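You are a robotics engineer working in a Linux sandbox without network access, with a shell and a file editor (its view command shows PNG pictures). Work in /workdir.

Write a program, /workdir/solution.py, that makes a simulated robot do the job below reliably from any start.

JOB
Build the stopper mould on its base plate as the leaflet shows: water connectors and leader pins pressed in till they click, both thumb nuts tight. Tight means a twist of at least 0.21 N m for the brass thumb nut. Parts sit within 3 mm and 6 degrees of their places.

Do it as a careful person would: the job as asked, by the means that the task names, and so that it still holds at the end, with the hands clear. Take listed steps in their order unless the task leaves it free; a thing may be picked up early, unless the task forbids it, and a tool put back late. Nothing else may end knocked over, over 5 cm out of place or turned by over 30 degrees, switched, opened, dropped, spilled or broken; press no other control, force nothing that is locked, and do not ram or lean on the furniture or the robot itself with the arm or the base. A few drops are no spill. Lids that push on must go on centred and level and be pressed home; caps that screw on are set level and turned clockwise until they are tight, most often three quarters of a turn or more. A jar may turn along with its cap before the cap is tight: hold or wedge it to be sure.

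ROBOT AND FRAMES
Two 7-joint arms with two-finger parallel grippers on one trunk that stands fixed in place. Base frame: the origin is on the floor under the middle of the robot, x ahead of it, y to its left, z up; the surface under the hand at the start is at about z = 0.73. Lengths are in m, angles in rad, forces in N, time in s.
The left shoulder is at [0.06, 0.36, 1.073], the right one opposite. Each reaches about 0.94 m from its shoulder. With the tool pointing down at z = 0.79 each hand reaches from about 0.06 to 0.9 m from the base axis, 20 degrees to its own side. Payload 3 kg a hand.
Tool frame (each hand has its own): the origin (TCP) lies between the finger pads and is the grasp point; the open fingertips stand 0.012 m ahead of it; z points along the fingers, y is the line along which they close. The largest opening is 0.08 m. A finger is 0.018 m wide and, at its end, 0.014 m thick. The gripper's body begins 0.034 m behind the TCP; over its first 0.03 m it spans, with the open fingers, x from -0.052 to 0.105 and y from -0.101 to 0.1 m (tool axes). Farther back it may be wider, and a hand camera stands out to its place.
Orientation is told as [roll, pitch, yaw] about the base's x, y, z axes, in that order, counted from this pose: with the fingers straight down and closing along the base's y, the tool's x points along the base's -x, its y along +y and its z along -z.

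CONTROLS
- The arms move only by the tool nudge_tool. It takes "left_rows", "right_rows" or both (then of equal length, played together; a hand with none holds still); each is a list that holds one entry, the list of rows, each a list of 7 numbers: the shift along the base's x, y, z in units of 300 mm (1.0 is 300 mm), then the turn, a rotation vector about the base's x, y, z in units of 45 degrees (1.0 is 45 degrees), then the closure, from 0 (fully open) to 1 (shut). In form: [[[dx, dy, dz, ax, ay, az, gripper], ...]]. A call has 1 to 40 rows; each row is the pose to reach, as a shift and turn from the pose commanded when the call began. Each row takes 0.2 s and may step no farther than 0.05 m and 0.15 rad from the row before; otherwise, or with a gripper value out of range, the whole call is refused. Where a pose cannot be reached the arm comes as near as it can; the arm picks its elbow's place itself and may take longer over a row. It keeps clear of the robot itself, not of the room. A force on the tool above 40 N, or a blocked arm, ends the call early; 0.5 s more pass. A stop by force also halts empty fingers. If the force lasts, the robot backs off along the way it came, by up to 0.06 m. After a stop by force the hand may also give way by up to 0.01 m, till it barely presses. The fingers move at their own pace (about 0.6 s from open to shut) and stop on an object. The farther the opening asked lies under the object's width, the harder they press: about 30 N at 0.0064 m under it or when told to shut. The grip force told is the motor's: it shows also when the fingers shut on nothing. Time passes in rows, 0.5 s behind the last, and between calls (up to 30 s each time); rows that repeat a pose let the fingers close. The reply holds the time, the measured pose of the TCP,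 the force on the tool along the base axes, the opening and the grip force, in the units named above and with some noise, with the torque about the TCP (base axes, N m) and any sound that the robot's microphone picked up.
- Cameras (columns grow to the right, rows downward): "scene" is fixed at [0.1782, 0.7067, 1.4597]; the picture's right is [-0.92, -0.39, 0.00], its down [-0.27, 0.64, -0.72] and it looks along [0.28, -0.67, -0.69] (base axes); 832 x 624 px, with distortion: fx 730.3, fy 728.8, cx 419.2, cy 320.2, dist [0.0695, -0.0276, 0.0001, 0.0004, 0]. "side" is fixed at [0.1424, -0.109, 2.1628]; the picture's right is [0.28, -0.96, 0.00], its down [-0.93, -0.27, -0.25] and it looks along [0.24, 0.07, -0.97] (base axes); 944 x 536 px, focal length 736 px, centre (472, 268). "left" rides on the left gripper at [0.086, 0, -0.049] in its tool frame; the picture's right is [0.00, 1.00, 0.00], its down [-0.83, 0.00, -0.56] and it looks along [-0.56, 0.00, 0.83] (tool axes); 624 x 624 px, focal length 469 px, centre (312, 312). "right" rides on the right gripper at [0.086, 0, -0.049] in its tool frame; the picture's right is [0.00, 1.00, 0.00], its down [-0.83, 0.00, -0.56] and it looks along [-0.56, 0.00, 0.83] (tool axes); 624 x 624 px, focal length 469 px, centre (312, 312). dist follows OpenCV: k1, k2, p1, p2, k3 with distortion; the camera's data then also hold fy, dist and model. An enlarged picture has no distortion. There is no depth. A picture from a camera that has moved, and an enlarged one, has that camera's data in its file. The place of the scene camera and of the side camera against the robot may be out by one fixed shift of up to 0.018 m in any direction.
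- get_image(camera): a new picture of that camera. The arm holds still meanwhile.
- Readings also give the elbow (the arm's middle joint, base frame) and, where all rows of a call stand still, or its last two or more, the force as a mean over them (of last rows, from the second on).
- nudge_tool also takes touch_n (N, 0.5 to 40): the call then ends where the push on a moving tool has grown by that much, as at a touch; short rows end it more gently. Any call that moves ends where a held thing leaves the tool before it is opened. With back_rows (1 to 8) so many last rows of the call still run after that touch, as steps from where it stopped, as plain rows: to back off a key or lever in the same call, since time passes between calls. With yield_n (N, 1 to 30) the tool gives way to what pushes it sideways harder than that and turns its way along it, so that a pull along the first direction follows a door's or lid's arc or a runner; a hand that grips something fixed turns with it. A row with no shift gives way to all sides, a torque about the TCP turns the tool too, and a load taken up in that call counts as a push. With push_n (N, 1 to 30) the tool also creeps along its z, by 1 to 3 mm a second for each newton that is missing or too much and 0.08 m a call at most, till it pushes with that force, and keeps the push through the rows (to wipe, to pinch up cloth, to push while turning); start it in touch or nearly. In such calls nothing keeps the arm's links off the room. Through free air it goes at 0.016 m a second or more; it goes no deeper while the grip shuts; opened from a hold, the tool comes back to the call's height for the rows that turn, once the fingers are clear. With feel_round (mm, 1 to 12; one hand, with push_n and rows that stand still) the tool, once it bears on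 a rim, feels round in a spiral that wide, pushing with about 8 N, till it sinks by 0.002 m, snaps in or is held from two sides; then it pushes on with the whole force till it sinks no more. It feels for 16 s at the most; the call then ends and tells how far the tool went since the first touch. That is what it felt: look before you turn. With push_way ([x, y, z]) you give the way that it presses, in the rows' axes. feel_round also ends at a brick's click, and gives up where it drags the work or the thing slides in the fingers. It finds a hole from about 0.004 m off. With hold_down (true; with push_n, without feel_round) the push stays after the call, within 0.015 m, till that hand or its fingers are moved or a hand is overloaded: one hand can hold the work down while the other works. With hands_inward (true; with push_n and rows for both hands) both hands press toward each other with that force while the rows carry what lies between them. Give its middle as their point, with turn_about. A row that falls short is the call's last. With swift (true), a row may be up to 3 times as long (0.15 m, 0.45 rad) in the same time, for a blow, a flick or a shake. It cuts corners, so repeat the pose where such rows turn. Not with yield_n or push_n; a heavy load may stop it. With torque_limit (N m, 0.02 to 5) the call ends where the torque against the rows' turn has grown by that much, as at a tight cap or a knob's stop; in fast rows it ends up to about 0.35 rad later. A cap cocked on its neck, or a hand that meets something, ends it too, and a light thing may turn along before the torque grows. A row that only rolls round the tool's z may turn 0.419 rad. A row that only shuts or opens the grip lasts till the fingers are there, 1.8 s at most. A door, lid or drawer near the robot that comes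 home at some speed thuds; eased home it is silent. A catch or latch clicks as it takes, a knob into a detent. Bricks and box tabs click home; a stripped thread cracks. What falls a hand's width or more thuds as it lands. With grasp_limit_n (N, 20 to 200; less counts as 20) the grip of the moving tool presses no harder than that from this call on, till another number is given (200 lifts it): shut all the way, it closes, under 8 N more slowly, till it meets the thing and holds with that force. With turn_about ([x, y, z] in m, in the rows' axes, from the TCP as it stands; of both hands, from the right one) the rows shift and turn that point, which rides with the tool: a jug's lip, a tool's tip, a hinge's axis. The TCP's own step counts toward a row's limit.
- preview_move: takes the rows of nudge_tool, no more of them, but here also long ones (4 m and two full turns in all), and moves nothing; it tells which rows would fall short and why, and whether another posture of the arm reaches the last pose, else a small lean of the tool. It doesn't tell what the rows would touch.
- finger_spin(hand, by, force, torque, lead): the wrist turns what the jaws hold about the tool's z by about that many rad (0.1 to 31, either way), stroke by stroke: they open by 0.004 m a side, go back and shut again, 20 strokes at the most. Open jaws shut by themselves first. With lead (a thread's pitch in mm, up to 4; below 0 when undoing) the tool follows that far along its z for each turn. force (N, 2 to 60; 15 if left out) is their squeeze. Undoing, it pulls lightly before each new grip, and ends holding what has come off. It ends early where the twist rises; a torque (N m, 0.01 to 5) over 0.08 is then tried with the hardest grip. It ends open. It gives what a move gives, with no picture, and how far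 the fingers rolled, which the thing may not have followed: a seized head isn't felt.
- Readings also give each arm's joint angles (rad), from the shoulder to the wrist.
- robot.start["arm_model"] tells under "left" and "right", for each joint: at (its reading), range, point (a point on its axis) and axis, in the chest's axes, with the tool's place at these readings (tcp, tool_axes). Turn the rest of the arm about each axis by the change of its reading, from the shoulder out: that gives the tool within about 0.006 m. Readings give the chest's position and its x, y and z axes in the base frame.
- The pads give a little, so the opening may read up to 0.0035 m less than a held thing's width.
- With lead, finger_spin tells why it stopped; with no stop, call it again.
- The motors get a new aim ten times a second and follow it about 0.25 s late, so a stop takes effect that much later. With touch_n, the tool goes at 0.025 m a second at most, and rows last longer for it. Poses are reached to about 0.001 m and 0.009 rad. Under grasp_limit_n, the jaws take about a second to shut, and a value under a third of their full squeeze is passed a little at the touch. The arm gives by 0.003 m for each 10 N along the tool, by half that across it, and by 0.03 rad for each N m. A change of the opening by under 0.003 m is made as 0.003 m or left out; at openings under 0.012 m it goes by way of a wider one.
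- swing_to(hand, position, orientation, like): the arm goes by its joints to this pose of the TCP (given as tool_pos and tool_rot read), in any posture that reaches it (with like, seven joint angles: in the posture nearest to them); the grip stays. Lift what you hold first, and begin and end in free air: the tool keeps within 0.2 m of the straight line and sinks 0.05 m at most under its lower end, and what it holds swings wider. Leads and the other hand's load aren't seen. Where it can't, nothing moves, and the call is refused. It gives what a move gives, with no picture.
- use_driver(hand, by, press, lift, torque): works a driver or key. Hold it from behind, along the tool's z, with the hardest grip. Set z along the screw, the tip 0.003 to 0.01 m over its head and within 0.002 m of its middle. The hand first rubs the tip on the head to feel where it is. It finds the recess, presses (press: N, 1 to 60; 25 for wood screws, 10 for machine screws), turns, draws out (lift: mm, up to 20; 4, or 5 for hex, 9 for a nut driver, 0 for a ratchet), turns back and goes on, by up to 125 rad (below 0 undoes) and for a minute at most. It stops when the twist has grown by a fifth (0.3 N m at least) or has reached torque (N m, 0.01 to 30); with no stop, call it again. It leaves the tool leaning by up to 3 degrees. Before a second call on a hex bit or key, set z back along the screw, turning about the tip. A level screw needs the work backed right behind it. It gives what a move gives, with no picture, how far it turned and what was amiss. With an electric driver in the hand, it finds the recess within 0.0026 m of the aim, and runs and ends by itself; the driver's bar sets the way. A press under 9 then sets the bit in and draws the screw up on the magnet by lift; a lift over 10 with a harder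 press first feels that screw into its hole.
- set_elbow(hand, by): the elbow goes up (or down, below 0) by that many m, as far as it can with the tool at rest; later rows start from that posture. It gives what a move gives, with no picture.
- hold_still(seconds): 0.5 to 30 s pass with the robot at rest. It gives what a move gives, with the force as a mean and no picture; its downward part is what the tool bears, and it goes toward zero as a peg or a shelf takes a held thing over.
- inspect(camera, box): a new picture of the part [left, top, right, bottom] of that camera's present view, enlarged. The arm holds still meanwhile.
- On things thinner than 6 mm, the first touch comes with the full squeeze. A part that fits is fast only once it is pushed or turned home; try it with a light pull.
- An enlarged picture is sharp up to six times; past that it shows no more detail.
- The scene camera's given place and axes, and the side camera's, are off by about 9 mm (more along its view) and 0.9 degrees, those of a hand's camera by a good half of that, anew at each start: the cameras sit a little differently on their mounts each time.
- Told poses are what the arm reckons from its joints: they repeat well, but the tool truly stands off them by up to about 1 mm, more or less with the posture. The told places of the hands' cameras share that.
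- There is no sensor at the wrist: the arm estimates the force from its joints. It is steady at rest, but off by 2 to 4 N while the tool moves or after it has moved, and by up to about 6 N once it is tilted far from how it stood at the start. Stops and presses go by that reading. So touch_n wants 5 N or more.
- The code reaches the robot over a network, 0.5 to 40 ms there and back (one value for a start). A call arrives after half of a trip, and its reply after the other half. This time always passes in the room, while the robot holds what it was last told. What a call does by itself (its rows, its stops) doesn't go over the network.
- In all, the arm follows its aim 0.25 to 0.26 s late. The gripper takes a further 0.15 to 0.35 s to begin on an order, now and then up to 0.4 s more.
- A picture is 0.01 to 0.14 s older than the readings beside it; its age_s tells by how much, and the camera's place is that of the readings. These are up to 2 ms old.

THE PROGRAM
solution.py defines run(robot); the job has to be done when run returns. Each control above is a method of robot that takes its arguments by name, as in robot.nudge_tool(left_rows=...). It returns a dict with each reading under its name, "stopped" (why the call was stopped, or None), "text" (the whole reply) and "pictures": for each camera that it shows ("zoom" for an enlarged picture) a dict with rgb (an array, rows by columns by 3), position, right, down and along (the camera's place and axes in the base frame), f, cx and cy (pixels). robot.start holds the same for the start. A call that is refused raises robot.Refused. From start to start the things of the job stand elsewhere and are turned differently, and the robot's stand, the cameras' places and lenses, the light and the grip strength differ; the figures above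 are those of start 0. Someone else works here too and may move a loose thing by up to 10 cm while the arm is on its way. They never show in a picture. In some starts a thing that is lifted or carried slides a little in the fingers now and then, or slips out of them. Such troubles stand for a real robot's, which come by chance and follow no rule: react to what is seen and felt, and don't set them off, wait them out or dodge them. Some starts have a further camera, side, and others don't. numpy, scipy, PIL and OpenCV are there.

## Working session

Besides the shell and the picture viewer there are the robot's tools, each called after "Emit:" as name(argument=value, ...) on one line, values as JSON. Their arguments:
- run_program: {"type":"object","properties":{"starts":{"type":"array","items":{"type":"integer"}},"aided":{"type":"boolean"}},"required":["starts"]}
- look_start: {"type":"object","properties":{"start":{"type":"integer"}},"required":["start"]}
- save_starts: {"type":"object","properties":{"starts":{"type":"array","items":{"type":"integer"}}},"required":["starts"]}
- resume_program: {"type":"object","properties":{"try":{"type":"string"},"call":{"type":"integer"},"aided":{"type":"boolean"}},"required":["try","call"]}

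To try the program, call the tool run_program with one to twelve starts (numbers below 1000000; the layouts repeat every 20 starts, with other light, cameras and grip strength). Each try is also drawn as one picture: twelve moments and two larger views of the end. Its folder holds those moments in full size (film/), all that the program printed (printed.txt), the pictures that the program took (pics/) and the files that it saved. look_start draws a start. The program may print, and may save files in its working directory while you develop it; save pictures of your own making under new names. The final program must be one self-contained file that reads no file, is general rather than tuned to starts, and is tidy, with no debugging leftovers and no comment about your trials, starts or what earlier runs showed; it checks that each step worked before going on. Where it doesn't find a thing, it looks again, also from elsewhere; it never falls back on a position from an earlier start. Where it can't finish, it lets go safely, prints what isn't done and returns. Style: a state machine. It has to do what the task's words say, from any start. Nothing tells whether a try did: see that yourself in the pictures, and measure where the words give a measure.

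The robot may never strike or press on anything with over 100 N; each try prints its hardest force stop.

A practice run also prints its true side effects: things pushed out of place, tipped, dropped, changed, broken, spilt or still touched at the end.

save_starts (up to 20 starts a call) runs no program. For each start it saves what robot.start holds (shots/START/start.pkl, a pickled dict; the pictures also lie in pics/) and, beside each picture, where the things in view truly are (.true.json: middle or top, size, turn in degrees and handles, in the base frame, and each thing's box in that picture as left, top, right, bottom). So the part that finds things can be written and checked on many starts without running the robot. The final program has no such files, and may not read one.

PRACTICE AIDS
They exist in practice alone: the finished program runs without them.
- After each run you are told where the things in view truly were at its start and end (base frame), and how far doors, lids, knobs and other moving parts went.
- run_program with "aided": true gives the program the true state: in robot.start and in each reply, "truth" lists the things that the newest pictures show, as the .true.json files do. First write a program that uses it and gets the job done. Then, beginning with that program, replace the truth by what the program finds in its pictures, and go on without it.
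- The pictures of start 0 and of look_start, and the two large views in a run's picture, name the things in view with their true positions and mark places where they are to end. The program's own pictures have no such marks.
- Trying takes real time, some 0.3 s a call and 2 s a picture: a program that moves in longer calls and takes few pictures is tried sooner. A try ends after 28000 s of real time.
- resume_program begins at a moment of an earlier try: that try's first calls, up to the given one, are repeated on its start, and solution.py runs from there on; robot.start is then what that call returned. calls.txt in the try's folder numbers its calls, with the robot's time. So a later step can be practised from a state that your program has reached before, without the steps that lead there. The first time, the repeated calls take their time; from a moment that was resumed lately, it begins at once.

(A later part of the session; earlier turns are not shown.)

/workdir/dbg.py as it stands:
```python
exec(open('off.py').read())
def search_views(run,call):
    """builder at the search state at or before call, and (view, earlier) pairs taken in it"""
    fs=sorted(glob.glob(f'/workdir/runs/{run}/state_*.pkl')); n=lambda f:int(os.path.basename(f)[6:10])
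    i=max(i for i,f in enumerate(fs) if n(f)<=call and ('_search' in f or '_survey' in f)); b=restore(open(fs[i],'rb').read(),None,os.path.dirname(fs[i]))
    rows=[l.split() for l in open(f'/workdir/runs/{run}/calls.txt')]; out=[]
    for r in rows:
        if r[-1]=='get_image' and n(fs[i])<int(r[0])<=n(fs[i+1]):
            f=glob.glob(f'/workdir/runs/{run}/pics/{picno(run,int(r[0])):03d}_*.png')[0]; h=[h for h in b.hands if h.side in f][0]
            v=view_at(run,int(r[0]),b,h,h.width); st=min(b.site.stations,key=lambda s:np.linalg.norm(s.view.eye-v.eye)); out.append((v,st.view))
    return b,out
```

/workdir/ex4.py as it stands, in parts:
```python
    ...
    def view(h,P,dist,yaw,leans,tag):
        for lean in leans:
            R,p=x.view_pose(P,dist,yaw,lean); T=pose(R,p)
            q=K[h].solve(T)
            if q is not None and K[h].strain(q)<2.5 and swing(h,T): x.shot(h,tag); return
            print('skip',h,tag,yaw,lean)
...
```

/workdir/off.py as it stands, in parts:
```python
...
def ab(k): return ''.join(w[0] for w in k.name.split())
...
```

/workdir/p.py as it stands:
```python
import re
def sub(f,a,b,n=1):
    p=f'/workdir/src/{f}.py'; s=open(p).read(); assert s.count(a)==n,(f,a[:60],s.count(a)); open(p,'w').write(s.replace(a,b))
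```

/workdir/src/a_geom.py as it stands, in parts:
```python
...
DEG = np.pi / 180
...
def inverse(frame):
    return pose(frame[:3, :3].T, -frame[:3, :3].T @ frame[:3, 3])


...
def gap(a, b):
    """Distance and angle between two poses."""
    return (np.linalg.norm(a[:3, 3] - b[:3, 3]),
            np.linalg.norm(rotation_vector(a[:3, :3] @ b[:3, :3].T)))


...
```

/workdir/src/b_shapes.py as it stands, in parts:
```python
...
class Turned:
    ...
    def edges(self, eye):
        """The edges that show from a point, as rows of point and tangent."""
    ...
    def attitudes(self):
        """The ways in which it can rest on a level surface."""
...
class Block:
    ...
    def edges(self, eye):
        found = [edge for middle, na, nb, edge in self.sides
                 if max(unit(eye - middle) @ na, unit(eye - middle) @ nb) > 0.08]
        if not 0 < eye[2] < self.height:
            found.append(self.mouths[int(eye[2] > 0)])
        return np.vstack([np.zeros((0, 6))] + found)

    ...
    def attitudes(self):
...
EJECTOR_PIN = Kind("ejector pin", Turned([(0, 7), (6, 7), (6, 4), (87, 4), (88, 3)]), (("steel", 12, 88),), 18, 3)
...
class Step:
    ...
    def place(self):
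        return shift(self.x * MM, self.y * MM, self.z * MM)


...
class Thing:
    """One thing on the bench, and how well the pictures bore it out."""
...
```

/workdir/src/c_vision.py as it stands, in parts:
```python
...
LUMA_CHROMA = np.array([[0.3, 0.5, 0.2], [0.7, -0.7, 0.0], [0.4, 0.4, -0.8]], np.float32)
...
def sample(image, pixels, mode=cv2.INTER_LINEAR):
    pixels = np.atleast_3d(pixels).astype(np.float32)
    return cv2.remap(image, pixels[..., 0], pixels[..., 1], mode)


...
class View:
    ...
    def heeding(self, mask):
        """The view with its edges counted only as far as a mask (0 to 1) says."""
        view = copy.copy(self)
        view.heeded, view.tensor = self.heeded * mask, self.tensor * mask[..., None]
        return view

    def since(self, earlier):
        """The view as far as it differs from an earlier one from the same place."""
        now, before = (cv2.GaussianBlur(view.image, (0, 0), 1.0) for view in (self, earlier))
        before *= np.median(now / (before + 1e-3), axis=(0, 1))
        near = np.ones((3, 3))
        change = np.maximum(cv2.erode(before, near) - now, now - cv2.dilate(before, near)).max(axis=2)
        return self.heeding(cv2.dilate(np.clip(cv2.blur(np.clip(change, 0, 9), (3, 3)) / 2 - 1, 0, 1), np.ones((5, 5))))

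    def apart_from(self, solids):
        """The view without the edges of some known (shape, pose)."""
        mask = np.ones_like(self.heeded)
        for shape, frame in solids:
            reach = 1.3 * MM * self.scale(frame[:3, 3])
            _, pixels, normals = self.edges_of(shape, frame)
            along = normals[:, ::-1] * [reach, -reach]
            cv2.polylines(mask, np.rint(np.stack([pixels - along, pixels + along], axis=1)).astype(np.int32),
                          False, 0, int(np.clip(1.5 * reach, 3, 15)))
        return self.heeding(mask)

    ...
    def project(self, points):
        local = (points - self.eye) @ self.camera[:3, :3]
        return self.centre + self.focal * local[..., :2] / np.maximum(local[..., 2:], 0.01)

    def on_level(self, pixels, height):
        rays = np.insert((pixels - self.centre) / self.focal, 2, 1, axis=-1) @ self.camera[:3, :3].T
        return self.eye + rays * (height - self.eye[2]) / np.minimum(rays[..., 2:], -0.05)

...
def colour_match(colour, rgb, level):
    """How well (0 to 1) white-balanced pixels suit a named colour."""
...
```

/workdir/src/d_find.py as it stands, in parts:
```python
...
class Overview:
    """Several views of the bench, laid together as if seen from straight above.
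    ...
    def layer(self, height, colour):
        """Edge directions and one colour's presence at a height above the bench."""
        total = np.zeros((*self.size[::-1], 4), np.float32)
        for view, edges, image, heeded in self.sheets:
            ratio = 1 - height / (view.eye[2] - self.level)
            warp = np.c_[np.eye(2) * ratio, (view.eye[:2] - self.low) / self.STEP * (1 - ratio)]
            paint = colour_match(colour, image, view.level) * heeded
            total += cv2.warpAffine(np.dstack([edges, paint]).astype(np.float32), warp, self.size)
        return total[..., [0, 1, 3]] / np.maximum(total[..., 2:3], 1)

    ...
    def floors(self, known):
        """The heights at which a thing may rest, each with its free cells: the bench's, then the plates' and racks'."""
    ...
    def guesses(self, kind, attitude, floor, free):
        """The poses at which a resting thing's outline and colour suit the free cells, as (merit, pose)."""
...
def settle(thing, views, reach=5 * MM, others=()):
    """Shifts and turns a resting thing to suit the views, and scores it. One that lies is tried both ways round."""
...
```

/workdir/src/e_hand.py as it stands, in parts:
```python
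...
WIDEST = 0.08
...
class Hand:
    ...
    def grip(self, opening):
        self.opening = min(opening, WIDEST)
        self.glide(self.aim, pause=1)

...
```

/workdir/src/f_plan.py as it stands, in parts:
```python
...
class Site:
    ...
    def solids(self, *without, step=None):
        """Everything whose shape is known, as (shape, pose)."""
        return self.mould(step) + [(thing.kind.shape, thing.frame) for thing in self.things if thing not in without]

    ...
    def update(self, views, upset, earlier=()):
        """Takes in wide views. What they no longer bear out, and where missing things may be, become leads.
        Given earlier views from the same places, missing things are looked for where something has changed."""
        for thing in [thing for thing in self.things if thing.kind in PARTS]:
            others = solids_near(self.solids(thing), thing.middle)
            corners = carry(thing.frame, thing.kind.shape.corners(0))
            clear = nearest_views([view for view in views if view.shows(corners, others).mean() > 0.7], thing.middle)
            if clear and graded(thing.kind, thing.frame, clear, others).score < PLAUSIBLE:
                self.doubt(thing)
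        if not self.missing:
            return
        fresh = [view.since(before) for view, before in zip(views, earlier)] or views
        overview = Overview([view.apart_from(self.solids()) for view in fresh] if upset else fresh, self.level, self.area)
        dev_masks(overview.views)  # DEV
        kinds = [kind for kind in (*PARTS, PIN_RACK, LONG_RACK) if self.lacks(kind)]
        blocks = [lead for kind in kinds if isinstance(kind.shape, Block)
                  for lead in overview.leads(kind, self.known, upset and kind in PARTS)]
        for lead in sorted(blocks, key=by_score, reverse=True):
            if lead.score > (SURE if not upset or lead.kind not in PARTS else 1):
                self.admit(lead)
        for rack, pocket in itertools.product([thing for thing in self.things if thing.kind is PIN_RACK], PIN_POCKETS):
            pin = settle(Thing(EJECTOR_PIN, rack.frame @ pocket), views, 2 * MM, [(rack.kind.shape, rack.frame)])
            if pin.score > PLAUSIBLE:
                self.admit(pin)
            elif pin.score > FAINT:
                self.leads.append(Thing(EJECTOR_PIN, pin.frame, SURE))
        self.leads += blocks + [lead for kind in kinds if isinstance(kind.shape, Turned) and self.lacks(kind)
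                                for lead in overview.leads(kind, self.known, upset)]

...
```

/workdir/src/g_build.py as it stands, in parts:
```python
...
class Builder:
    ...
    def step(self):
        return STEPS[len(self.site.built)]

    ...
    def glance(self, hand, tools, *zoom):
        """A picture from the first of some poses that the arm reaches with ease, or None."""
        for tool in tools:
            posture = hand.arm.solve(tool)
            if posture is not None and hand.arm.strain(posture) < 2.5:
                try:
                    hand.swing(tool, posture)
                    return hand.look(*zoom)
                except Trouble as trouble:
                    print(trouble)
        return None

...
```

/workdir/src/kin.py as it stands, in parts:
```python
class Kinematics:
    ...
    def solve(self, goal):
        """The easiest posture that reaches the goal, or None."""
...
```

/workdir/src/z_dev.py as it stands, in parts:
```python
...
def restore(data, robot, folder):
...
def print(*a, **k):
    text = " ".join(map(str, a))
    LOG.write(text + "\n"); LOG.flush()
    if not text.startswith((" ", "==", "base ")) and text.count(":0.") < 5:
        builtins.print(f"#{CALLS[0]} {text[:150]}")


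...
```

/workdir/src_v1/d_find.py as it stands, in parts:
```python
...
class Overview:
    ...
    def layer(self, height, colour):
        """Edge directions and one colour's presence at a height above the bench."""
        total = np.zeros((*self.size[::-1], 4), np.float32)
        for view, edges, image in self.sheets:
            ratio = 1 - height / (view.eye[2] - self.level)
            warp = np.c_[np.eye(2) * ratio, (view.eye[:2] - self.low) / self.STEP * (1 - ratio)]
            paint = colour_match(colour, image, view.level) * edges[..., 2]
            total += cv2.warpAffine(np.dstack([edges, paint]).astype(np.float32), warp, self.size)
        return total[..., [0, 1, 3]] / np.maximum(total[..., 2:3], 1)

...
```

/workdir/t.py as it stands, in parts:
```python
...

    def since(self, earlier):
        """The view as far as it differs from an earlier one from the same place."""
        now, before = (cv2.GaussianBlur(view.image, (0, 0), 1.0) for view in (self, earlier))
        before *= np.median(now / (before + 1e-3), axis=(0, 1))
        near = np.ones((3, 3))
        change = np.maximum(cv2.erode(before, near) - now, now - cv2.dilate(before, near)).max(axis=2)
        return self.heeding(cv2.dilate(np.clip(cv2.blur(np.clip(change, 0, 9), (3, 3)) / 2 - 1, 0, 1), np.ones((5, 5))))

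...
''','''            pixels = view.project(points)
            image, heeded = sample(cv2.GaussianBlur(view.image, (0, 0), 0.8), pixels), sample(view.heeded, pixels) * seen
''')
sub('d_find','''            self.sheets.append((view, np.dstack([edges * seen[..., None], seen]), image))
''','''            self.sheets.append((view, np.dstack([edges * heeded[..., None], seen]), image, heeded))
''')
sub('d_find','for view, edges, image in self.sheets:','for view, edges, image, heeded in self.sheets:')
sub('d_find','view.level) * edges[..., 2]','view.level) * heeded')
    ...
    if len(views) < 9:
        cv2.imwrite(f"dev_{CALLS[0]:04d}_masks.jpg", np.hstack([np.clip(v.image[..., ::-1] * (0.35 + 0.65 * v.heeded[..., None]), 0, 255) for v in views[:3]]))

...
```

View /workdir/v/m1.png

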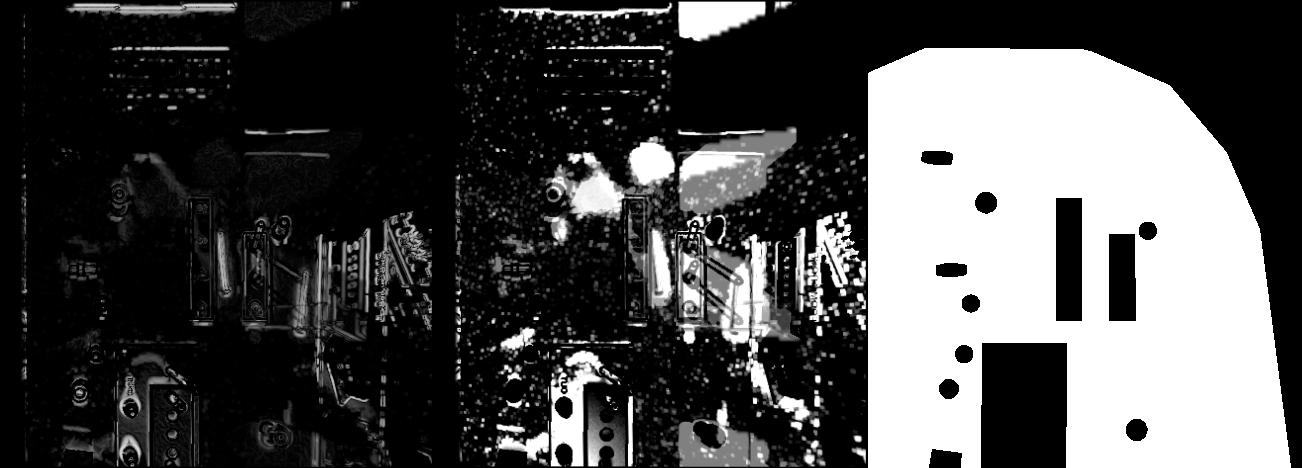

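```bash
cd /workdir && cat > /tmp/pa.py <<'E'
exec(open('p.py').read())
s=open('src/c_vision.py').read()
a=s.index('    def since('); b=s.index('    def apart_from(')
s=s[:a]+'''    def since(self, earlier, level):
        """The view as far as its fine detail differs from that of an earlier one from about the same place."""
        def detail(view):
            shades = np.log(cv2.GaussianBlur(view.image, (0, 0), 0.9) + 0.3 * view.level) @ LUMA_CHROMA.T
            return shades - cv2.GaussianBlur(shades, (0, 0), 2.5)

        def energy(image):
            return cv2.GaussianBlur(np.sum(image ** 2, axis=2), (0, 0), 2)

        pixels = np.dstack(np.meshgrid(*map(np.arange, self.size)))
        before = sample(detail(earlier), earlier.project(self.on_level(pixels, level)))
        change = energy(detail(self) - before)
        new = np.clip(change / (4 * np.median(change) + 0.2 * energy(before)) - 1, 0, 1)
        return self.heeding(cv2.dilate(new, np.ones((3, 3))))

'''+s[b:]
open('src/c_vision.py','w').write(s)
sub('f_plan','view.since(before)','view.since(before, self.level)')
sub('d_find','''            image, heeded = sample(cv2.GaussianBlur(view.image, (0, 0), 0.8), pixels), sample(view.heeded, pixels) * seen
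''','''            image, heeded = sample(cv2.GaussianBlur(view.image, (0, 0), 0.8), pixels), sample(view.heeded, pixels) * seen
''')
sub('d_find','''self.sheets.append((view, np.dstack([edges * heeded[..., None], seen]), image, heeded))''','''self.sheets.append((view, np.dstack([edges * heeded[..., None], seen]), image))''')
sub('d_find','''for view, edges, image, heeded in self.sheets:''','''for view, edges, image in self.sheets:''')
sub('d_find','''colour_match(colour, image, view.level) * heeded''','''colour_match(colour, image, view.level) * edges[..., 2]''')
sub('z_dev','''for v in views[:3]]))''','''for v in views[:3]]).astype(np.uint8))''')
E
python3 /tmp/pa.py; cat > /tmp/a.py <<'E'
exec(open('dbg.py').read())
rows=[]
for run,c in (('021_start3',243),('021_start5',283)):
    b,P=search_views(run,c); site=b.site
    fresh=[v.since(e,site.level).apart_from(site.solids()) for v,e in P]
    rows.append(np.hstack([cv2.resize(np.clip(v.image[..., ::-1] * (0.25 + 0.75 * v.heeded[..., None]), 0, 255),(480,480),interpolation=cv2.INTER_AREA) for v in fresh[:3]]))
cv2.imwrite('v/m1.png',np.vstack(rows).astype(np.uint8))
E
python3 /tmp/a.py
```

```text
(no output)
```

View /workdir/v/m1.png

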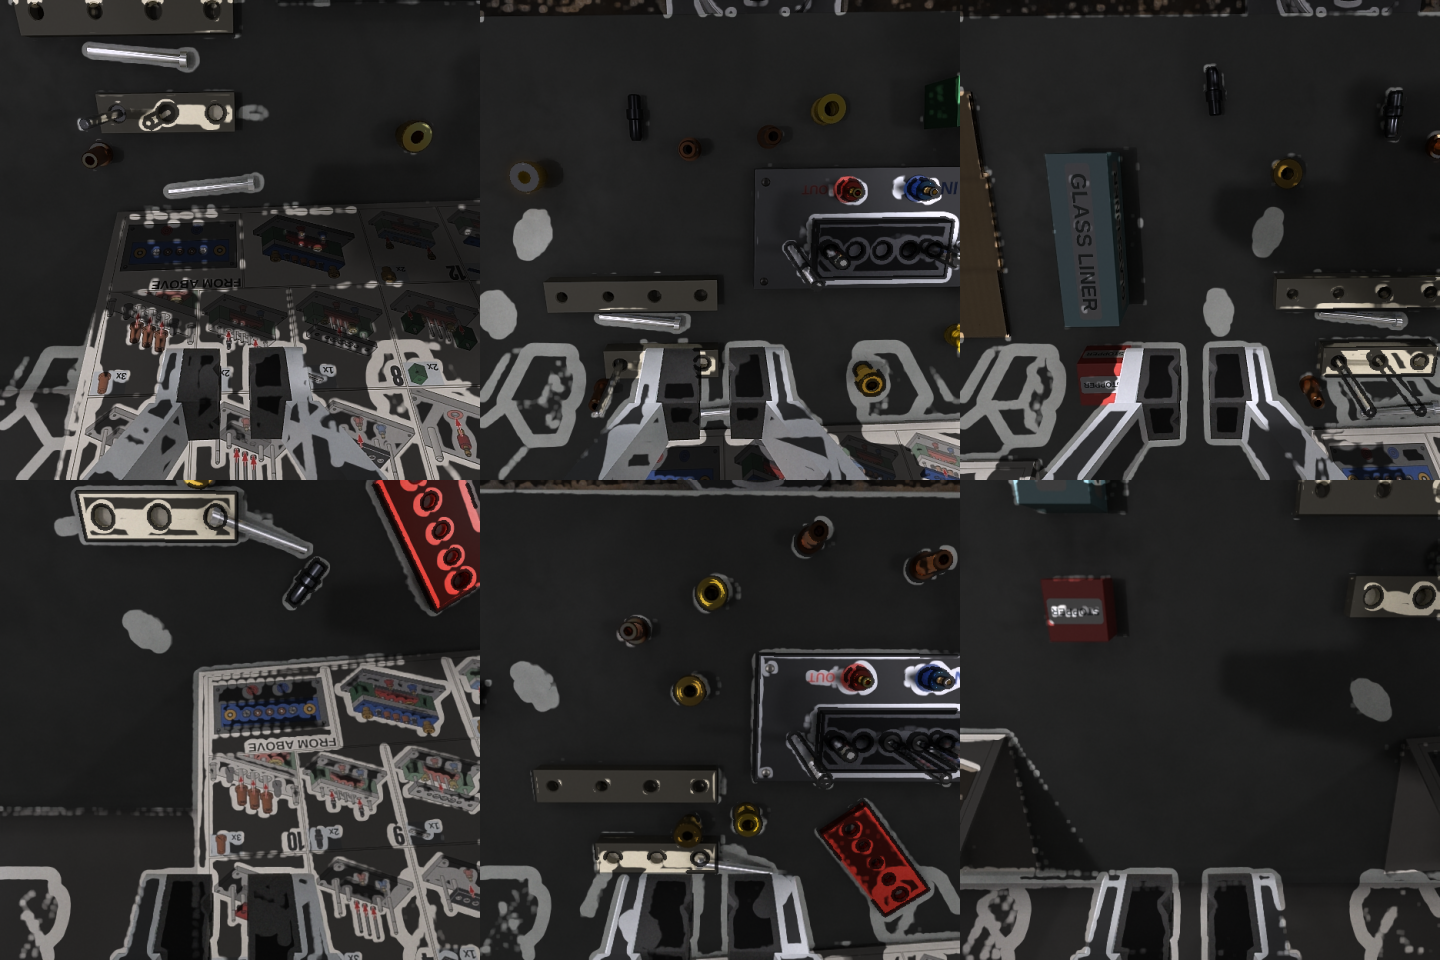

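```bash
cd /workdir && cat > /tmp/pa.py <<'E'
exec(open('p.py').read())
sub('c_vision','def since(self, earlier, level):','def since(self, earlier):')
sub('f_plan','view.since(before, self.level)','view.since(before)')
sub('c_vision','''        pixels = np.dstack(np.meshgrid(*map(np.arange, self.size)))
        before = sample(detail(earlier), earlier.project(self.on_level(pixels, level)))
        change = energy(detail(self) - before)
''','''        now, before = detail(self), detail(earlier)
        greys = [np.uint8(np.clip(128 + 400 * image[..., 0], 0, 255)) for image in (now, before)]
        flow = np.clip(cv2.calcOpticalFlowFarneback(*greys, None, 0.5, 1, 61, 3, 5, 1.1, 0), -2, 2)
        before = sample(before, np.dstack(np.meshgrid(*map(np.arange, self.size))) + flow, cv2.INTER_CUBIC)
        change = energy(now - before)
''')
sub('g_build','''        for tool in tools:
            posture = hand.arm.solve(tool)
''','''        if hand.opening < WIDEST:
            hand.grip(WIDEST)
        for tool in tools:
            posture = hand.arm.solve(tool)
''')
E
python3 /tmp/pa.py; sed -i 's/since(e,site.level)/since(e)/' /tmp/a.py; python3 /tmp/a.py; python3 -c "
import cv2; im=cv2.imread('/workdir/v/m1.png'); cv2.imwrite('/workdir/v/m1.png',cv2.resize(im,None,fx=.7,fy=.7,interpolation=cv2.INTER_AREA))"
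grep -h "DROP ejector" runs/019*/log.txt runs/02*/log.txt -c; grep -n "DROP ejector" runs/019*/printed.txt runs/02*/printed.txt | cut -c1-120
```

```text
1
0
1
2
0
1
3
0
runs/019_start14/printed.txt:2:#311 take: DROP ejector pin from 0.18 at [ 667.3 -210.5]
runs/019_start18/printed.txt:4:#278 take: DROP ejector pin from 0.18 at [673.8   4.7]
runs/019_start2/printed.txt:3:#321 take: DROP ejector pin from 0.03 at [ 689.3 -165.6]
runs/019_start2/printed.txt:4:#375 take: DROP ejector pin from 0.08 at [ 689.8 -255.9]
runs/021_start3/printed.txt:3:#234 take: DROP ejector pin from 0.13 at [ 640.6 -117.7]
runs/021_start5/printed.txt:1:#207 take: DROP ejector pin from 0.13 at [ 739.3 -207.8]
runs/021_start5/printed.txt:3:#241 take: DROP ejector pin from 0.03 at [ 739.2 -161.2]
runs/021_start5/printed.txt:4:#276 take: DROP ejector pin from 0.03 at [ 740.  -117.1]
```

View /workdir/v/m1.png

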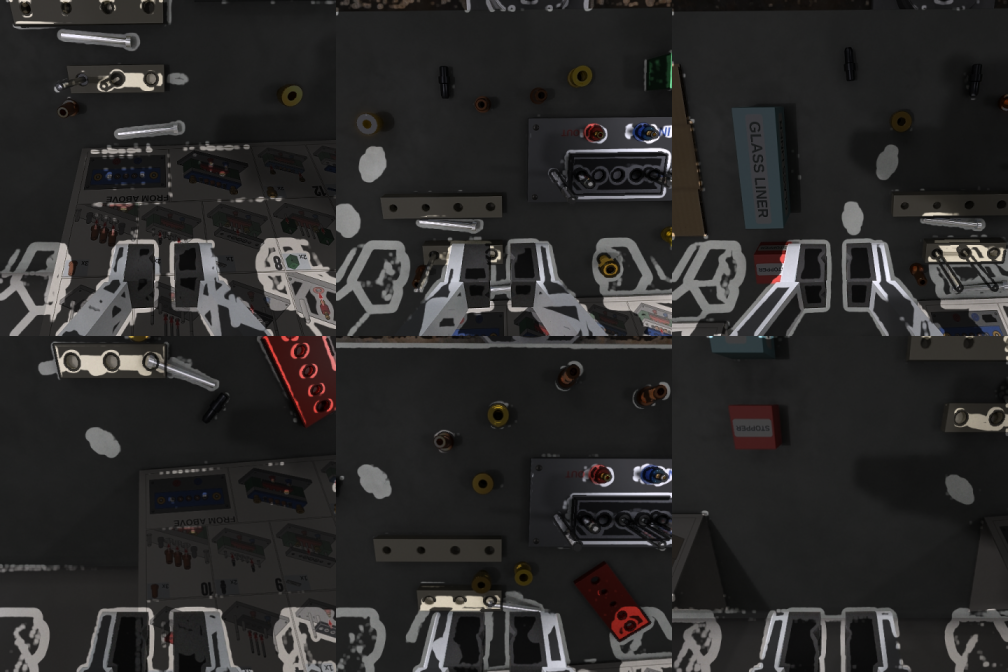

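```bash
cd /workdir && cat > /tmp/a.py <<'E'
exec(open('dbg.py').read())
for run,c in (('021_start3',243),('021_start3',270),('021_start5',283),('021_start5',305)):
    b,P=search_views(run,c); site=b.site; t0=time.time()
    fresh=[v.since(e).apart_from(site.solids()) for v,e in P]
    ov=Overview(fresh,site.level,site.area)
    fl=ov.floors(site.known)
    G=[(g[0],att,h,Thing(EJECTOR_PIN,g[1])) for att in EJECTOR_PIN.shape.attitudes() for h,free in fl for g in ov.guesses(EJECTOR_PIN,att,h,free)]
    G.sort(key=lambda g:-g[0]); print(run,c,len(P),len(G),time.time()-t0)
    for i,(m,att,h,t) in enumerate(G[:8]):
        s=settle(t,ov.views); print('  ',i,f'{m:.2f}',att,round(h,3),t.middle*1e3,f'{s.score:.2f}',(s.middle-t.middle)*1e3 )
E
python3 /tmp/a.py
```

```text
021_start3 243 3 63 2.9456424713134766
   0 0.50 upright 0.03 [522.5   19.61 802.79] 0.07 [-1.34  1.07  0.  ]
   1 0.41 upright 0.0 [ 786.5  -188.89  772.79] 0.11 [2.57 0.68 0.  ]
   2 0.31 upright 0.0 [765.5  -19.39 772.79] 0.01 [-0.4   0.03  0.  ]
   3 0.29 upright 0.016 [521.   -10.39 788.79] 0.15 [-0.24 -1.76  0.  ]
   4 0.28 upright 0.0 [ 431.   -439.39  772.79] 0.00 [0. 0. 0.]
   5 0.27 upright 0.03 [516.5  -11.89 802.79] 0.14 [ 0.16 -3.3   0.  ]
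   6 0.27 upright 0.0 [ 542.   -439.39  772.79] 0.00 [0. 0. 0.]
   7 0.26 upright 0.0 [ 485.   -439.39  772.79] 0.00 [0. 0. 0.]
021_start3 270 8 55 6.747672080993652
   0 0.33 inverted 0.016 [441.9   78.09 788.79] 0.11 [ 0.65 -0.42  0.  ]
   1 0.31 upright 0.0 [ 431.4  -439.41  772.79] 0.00 [0. 0. 0.]
   2 0.29 lying 0.0 [ 488.4  -439.41  734.38] 0.08 [-3.58  2.58  0.  ]
   3 0.29 lying 0.0 [ 500.4  -439.41  734.38] 0.02 [-0.45  1.03  0.  ]
   4 0.29 upright 0.03 [521.4   19.59 802.79] 0.07 [-0.88 -2.42  0.  ]
   5 0.29 lying 0.0 [ 536.4  -439.41  734.38] 0.03 [0.65 2.13 0.  ]
   6 0.29 lying 0.0 [ 525.9  -439.41  734.38] 0.08 [-1.78  2.53  0.  ]
   7 0.28 lying 0.0 [ 656.4  -467.91  734.38] 0.00 [0. 0. 0.]
021_start5 283 3 60 2.959373950958252
   0 0.43 upright 0.03 [620.69  20.52 802.81] 0.09 [-0.19  0.31  0.  ]
   1 0.34 lying 0.01 [716.69  88.02 744.4 ] 0.05 [0.89 0.48 0.  ]
   2 0.33 lying 0.01 [707.69  82.02 744.4 ] 0.00 [ 0.7  -0.22  0.  ]
   3 0.32 lying 0.0 [721.19  92.52 734.4 ] 0.03 [ 0.02 -0.4   0.  ]
   4 0.32 upright 0.0 [929.69 -37.98 772.81] 0.04 [ 0.53 -3.46  0.  ]
   5 0.32 lying 0.0 [712.19  86.52 734.4 ] 0.00 [0. 0. 0.]
   6 0.30 upright 0.0 [929.69 112.02 772.81] 0.00 [0. 0. 0.]
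   7 0.29 upright 0.03 [614.69 -12.48 802.81] 0.11 [ 2.34 -1.53  0.  ]
021_start5 305 8 59 6.26347017288208
   0 0.32 upright 0.0 [441.05 670.94 772.81] 0.22 [-0.29 -1.61  0.  ]
   1 0.30 inverted 0.016 [540.05  81.44 788.81] 0.22 [ 1.16 -2.46  0.  ]
   2 0.28 upright 0.0 [555.05 634.94 772.81] 0.17 [-1.69  2.6   0.  ]
   3 0.27 upright 0.0 [933.05 -89.56 772.81] 0.03 [-3.18  0.69  0.  ]
   4 0.27 upright 0.03 [621.05  19.94 802.81] 0.04 [-1.   1.3  0. ]
   5 0.26 lying 0.0 [661.55 666.44 734.4 ] 0.21 [-0.73  2.94  0.  ]
   6 0.25 upright 0.0 [ 529.55 -439.06  772.81] 0.00 [0. 0. 0.]
   7 0.23 upright 0.0 [930.05 -64.06 772.81] 0.02 [-1.36 -0.62  0.  ]
```

```bash
cd /workdir && cat > /tmp/pa.py <<'E'
exec(open('p.py').read())
sub('d_find','''        """Edge directions and one colour's presence at a height above the bench."""''','''        """Edge directions and one colour's presence at a height above the bench. Steel shows by its glints."""''')
sub('d_find','''            paint = colour_match(colour, image, view.level) * edges[..., 2]
''','''            glints = cv2.dilate(np.hypot(edges[..., 0], edges[..., 1]), np.ones((2, 2)))
            paint = glints if colour == "steel" else colour_match(colour, image, view.level) * edges[..., 2]
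''')
E
python3 /tmp/pa.py; python3 /tmp/a.py
```

```text
021_start3 243 3 76 2.832472085952759
   0 0.46 upright 0.016 [450.5   75.11 788.79] 0.19 [1.44 4.78 0.  ]
   1 0.43 lying 0.0 [ 594.5  -179.89  734.38] 0.35 [0.08 0.24 0.  ]
   2 0.36 lying 0.0 [ 593.   -193.39  734.38] 0.23 [0.68 2.93 0.  ]
   3 0.33 upright 0.0 [ 786.5  -190.39  772.79] 0.08 [ 2.03 -1.19  0.  ]
   4 0.31 lying 0.0 [ 713.   -119.89  734.38] 0.50 [-1.55 -0.99  0.  ]
   5 0.29 upright 0.0 [ 297.5  -140.89  772.79] 0.00 [0. 0. 0.]
   6 0.29 upright 0.016 [456.5   36.11 788.79] 0.12 [ 4.4  -1.71  0.  ]
   7 0.27 upright 0.0 [710.   -82.39 772.79] 0.16 [-0.06  2.57  0.  ]
021_start3 270 8 71 6.392446517944336
   0 0.41 lying 0.0 [ 593.4  -179.91  734.38] 0.31 [0.96 0.43 0.  ]
   1 0.40 lying 0.0 [642.9  630.09 734.38] 0.12 [0.89 3.35 0.  ]
   2 0.36 lying 0.0 [ 591.9  -193.41  734.38] 0.21 [0.73 3.03 0.  ]
   3 0.35 lying 0.0 [ 713.4  -119.91  734.38] 0.37 [ 0.91 -0.96  0.  ]
   4 0.27 lying 0.0 [ 714.9  -133.41  734.38] 0.21 [-0.23  0.46  0.  ]
   5 0.26 lying 0.0 [591.9  630.09 734.38] 0.15 [2.03 3.22 0.  ]
   6 0.26 lying 0.0 [ 714.9  -145.41  734.38] 0.16 [-1.66 -1.9   0.  ]
   7 0.24 upright 0.016 [453.9  109.59 788.79] 0.15 [0.21 0.39 0.  ]
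021_start5 283 3 84 2.7316555976867676
   0 0.40 upright 0.016 [550.19  76.02 788.81] 0.24 [0.29 5.68 0.  ]
   1 0.33 upright 0.016 [ 737.69 -205.98  788.81] 0.12 [1.18 0.62 0.  ]
   2 0.33 lying 0.0 [755.69 -73.98 734.4 ] 0.18 [-1.61 -1.37  0.  ]
   3 0.31 upright 0.016 [554.69  37.02 788.81] 0.12 [-2.01  3.93  0.  ]
   4 0.31 upright 0.01 [767.69  83.52 782.81] 0.13 [0.16 2.19 0.  ]
   5 0.31 lying 0.0 [758.69 -60.48 734.4 ] 0.18 [0.13 0.61 0.  ]
   6 0.31 lying 0.016 [745.19 -96.48 750.4 ] 0.19 [1.19 3.28 0.  ]
   7 0.29 lying 0.0 [751.19 -85.98 734.4 ] 0.23 [ 1.51 -2.02  0.  ]
021_start5 305 8 75 5.966683387756348
   0 0.37 upright 0.0 [478.55 589.94 772.81] 0.28 [-0.45  0.71  0.  ]
   1 0.37 upright 0.0 [555.05 588.44 772.81] 0.17 [-2.12  3.52  0.  ]
   2 0.37 upright 0.0 [477.05 633.44 772.81] 0.15 [-1.49  1.89  0.  ]
   3 0.34 lying 0.0 [756.05 -73.06 734.4 ] 0.22 [ 1.84 -0.57  0.  ]
   4 0.34 lying 0.0 [519.05 682.94 734.4 ] 0.12 [0.06 0.02 0.  ]
   5 0.33 lying 0.0 [519.05 670.94 734.4 ] 0.27 [-0.22 -0.16  0.  ]
   6 0.33 lying 0.0 [759.05 -61.06 734.4 ] 0.13 [2.65 0.77 0.  ]
   7 0.32 upright 0.0 [442.55 669.44 772.81] 0.16 [ 0.96 -0.82  0.  ]
```

```bash
cd /workdir && cat > /tmp/b.py <<'E'
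exec(open('off.py').read())
import re
for run in ('017_start11','018_start0','021_start3','021_start5','021_start7'):
    for f in sorted(glob.glob(f'runs/{run}/state_*_let_go.pkl')):
        try: b=restore(open(f,'rb').read(),None,os.path.dirname(f))
        except Exception as e: print(run,e); break
        if isinstance(b.step.kind.shape,Block):
            h=b.placing.hold.tool; print(run,ab(b.step.kind),'tcp in part',h[:3,3]*1e3,'lean',round(np.degrees(np.arccos(-h[2,2]))),'rise',round((b.placing.frame[2,3]-(b.site.base@b.step.place)[2,3])*1e3), 'held-plan',gap(inverse(b.held),h)[1]/DEG)
E
python3 /tmp/b.py; for r in 017_start11 018_start0 018_start2 018_start14 019_start16; do grep -h "^== \|check: score" runs/$r/log.txt | awk '/^==/{n=$5" "$6" "$7} /check/{if (n ~ /plate|riser/) print n, $0}' | sed 's/base.*//; s/ *#[0-9]* check://'; done
```

```text
017_start11 bep tcp in part [ 1.54  0.13 22.51] lean 16 rise 8 held-plan 0.08686173666435165
017_start11 rrp tcp in part [ 0.1   0.12 20.86] lean 1 rise 32 held-plan 0.1553653999857703
017_start11 rb tcp in part [ 0.  0. 49.] lean 0 rise 22 held-plan 0.38434085791003486
017_start11 rb tcp in part [ 0.  0. 49.] lean 0 rise 22 held-plan 0.36250257718727497
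017_start11 scp tcp in part [ 0.  0. 16.] lean 0 rise 0 held-plan 0.2023048283398676
017_start11 bcp tcp in part [ 0.  0. 14.] lean 0 rise 0 held-plan 0.10748989767084408
018_start0 bep tcp in part [ 1.81 -0.   17.92] lean 15 rise 14 held-plan 0.5045385318166072
018_start0 rrp tcp in part [ 0.  0. 14.] lean 0 rise 38 held-plan 0.5576136345285004
018_start0 rb tcp in part [ 0.  0. 49.] lean 0 rise 22 held-plan 0.4717265627337103
018_start0 rb tcp in part [ 0.  0. 49.] lean 0 rise 22 held-plan 0.3602443762658155
018_start0 scp tcp in part [ 0.  0. 16.] lean 0 rise 0 held-plan 0.68027015761189
018_start0 bcp tcp in part [-42.07   0.    15.92] lean 15 rise 0 held-plan 0.45358172740643354
021_start3 bep tcp in part [ 0.  0. 16.] lean 0 rise 42 held-plan 0.3287234950322923
021_start5 bep tcp in part [ 1.81 -0.   17.92] lean 15 rise 14 held-plan 0.29857116623222263
021_start7 bep tcp in part [ 1.81 -0.   17.92] lean 15 rise 14 held-plan 0.2566257622077084
black ejector plate score 0.92 shift [-0.09 -0.04  0.26] tilt 0.4 
red retainer plate score 0.96 shift [ 0.43  0.29 -0.32] tilt 0.3 
riser block left>left score 0.96 shift [-0.2  -0.17 -0.67] tilt 0.4 
riser block left>left score 0.95 shift [-0.03 -0.03 -1.09] tilt 0.2 
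silver core plate score 0.91 shift [-0.13 -0.19 -0.14] tilt 0.1 
blue clamp plate score 0.96 shift [-0.1   0.04 -0.39] tilt 0.3 
black ejector plate score 0.90 shift [0.37 0.05 0.12] tilt 0.1 
red retainer plate score 0.97 shift [-0.18 -0.36 -0.21] tilt 0.5 
riser block left>left score 0.95 shift [-0.29 -0.11 -0.64] tilt 1.0 
riser block left>left score 0.94 shift [ 0.17 -0.02 -0.94] tilt 0.9 
silver core plate score 0.93 shift [-0.04 -0.   -0.98] tilt 0.7 
blue clamp plate score 0.97 shift [-0.12 -0.41 -1.1 ] tilt 0.8 
black ejector plate score 0.91 shift [-0.01  0.1   0.28] tilt 0.5 
black ejector plate score 0.86 shift [ 0.03  0.06 -0.22] tilt 0.2 
red retainer plate score 0.96 shift [-0.28 -0.02  0.02] tilt 0.4 
riser block left>left score 0.89 shift [ 0.17  0.06 -0.24] tilt 0.2 
riser block left>left score 0.87 shift [-0.06 -0.05  0.43] tilt 0.4 
silver core plate score 0.87 shift [ 0.36 -0.12 -0.6 ] tilt 0.4 
black ejector plate score 0.91 shift [-0.38 -0.36  0.59] tilt 0.2 
red retainer plate score 0.97 shift [ 0.45 -0.04 -0.24] tilt 0.4 
```

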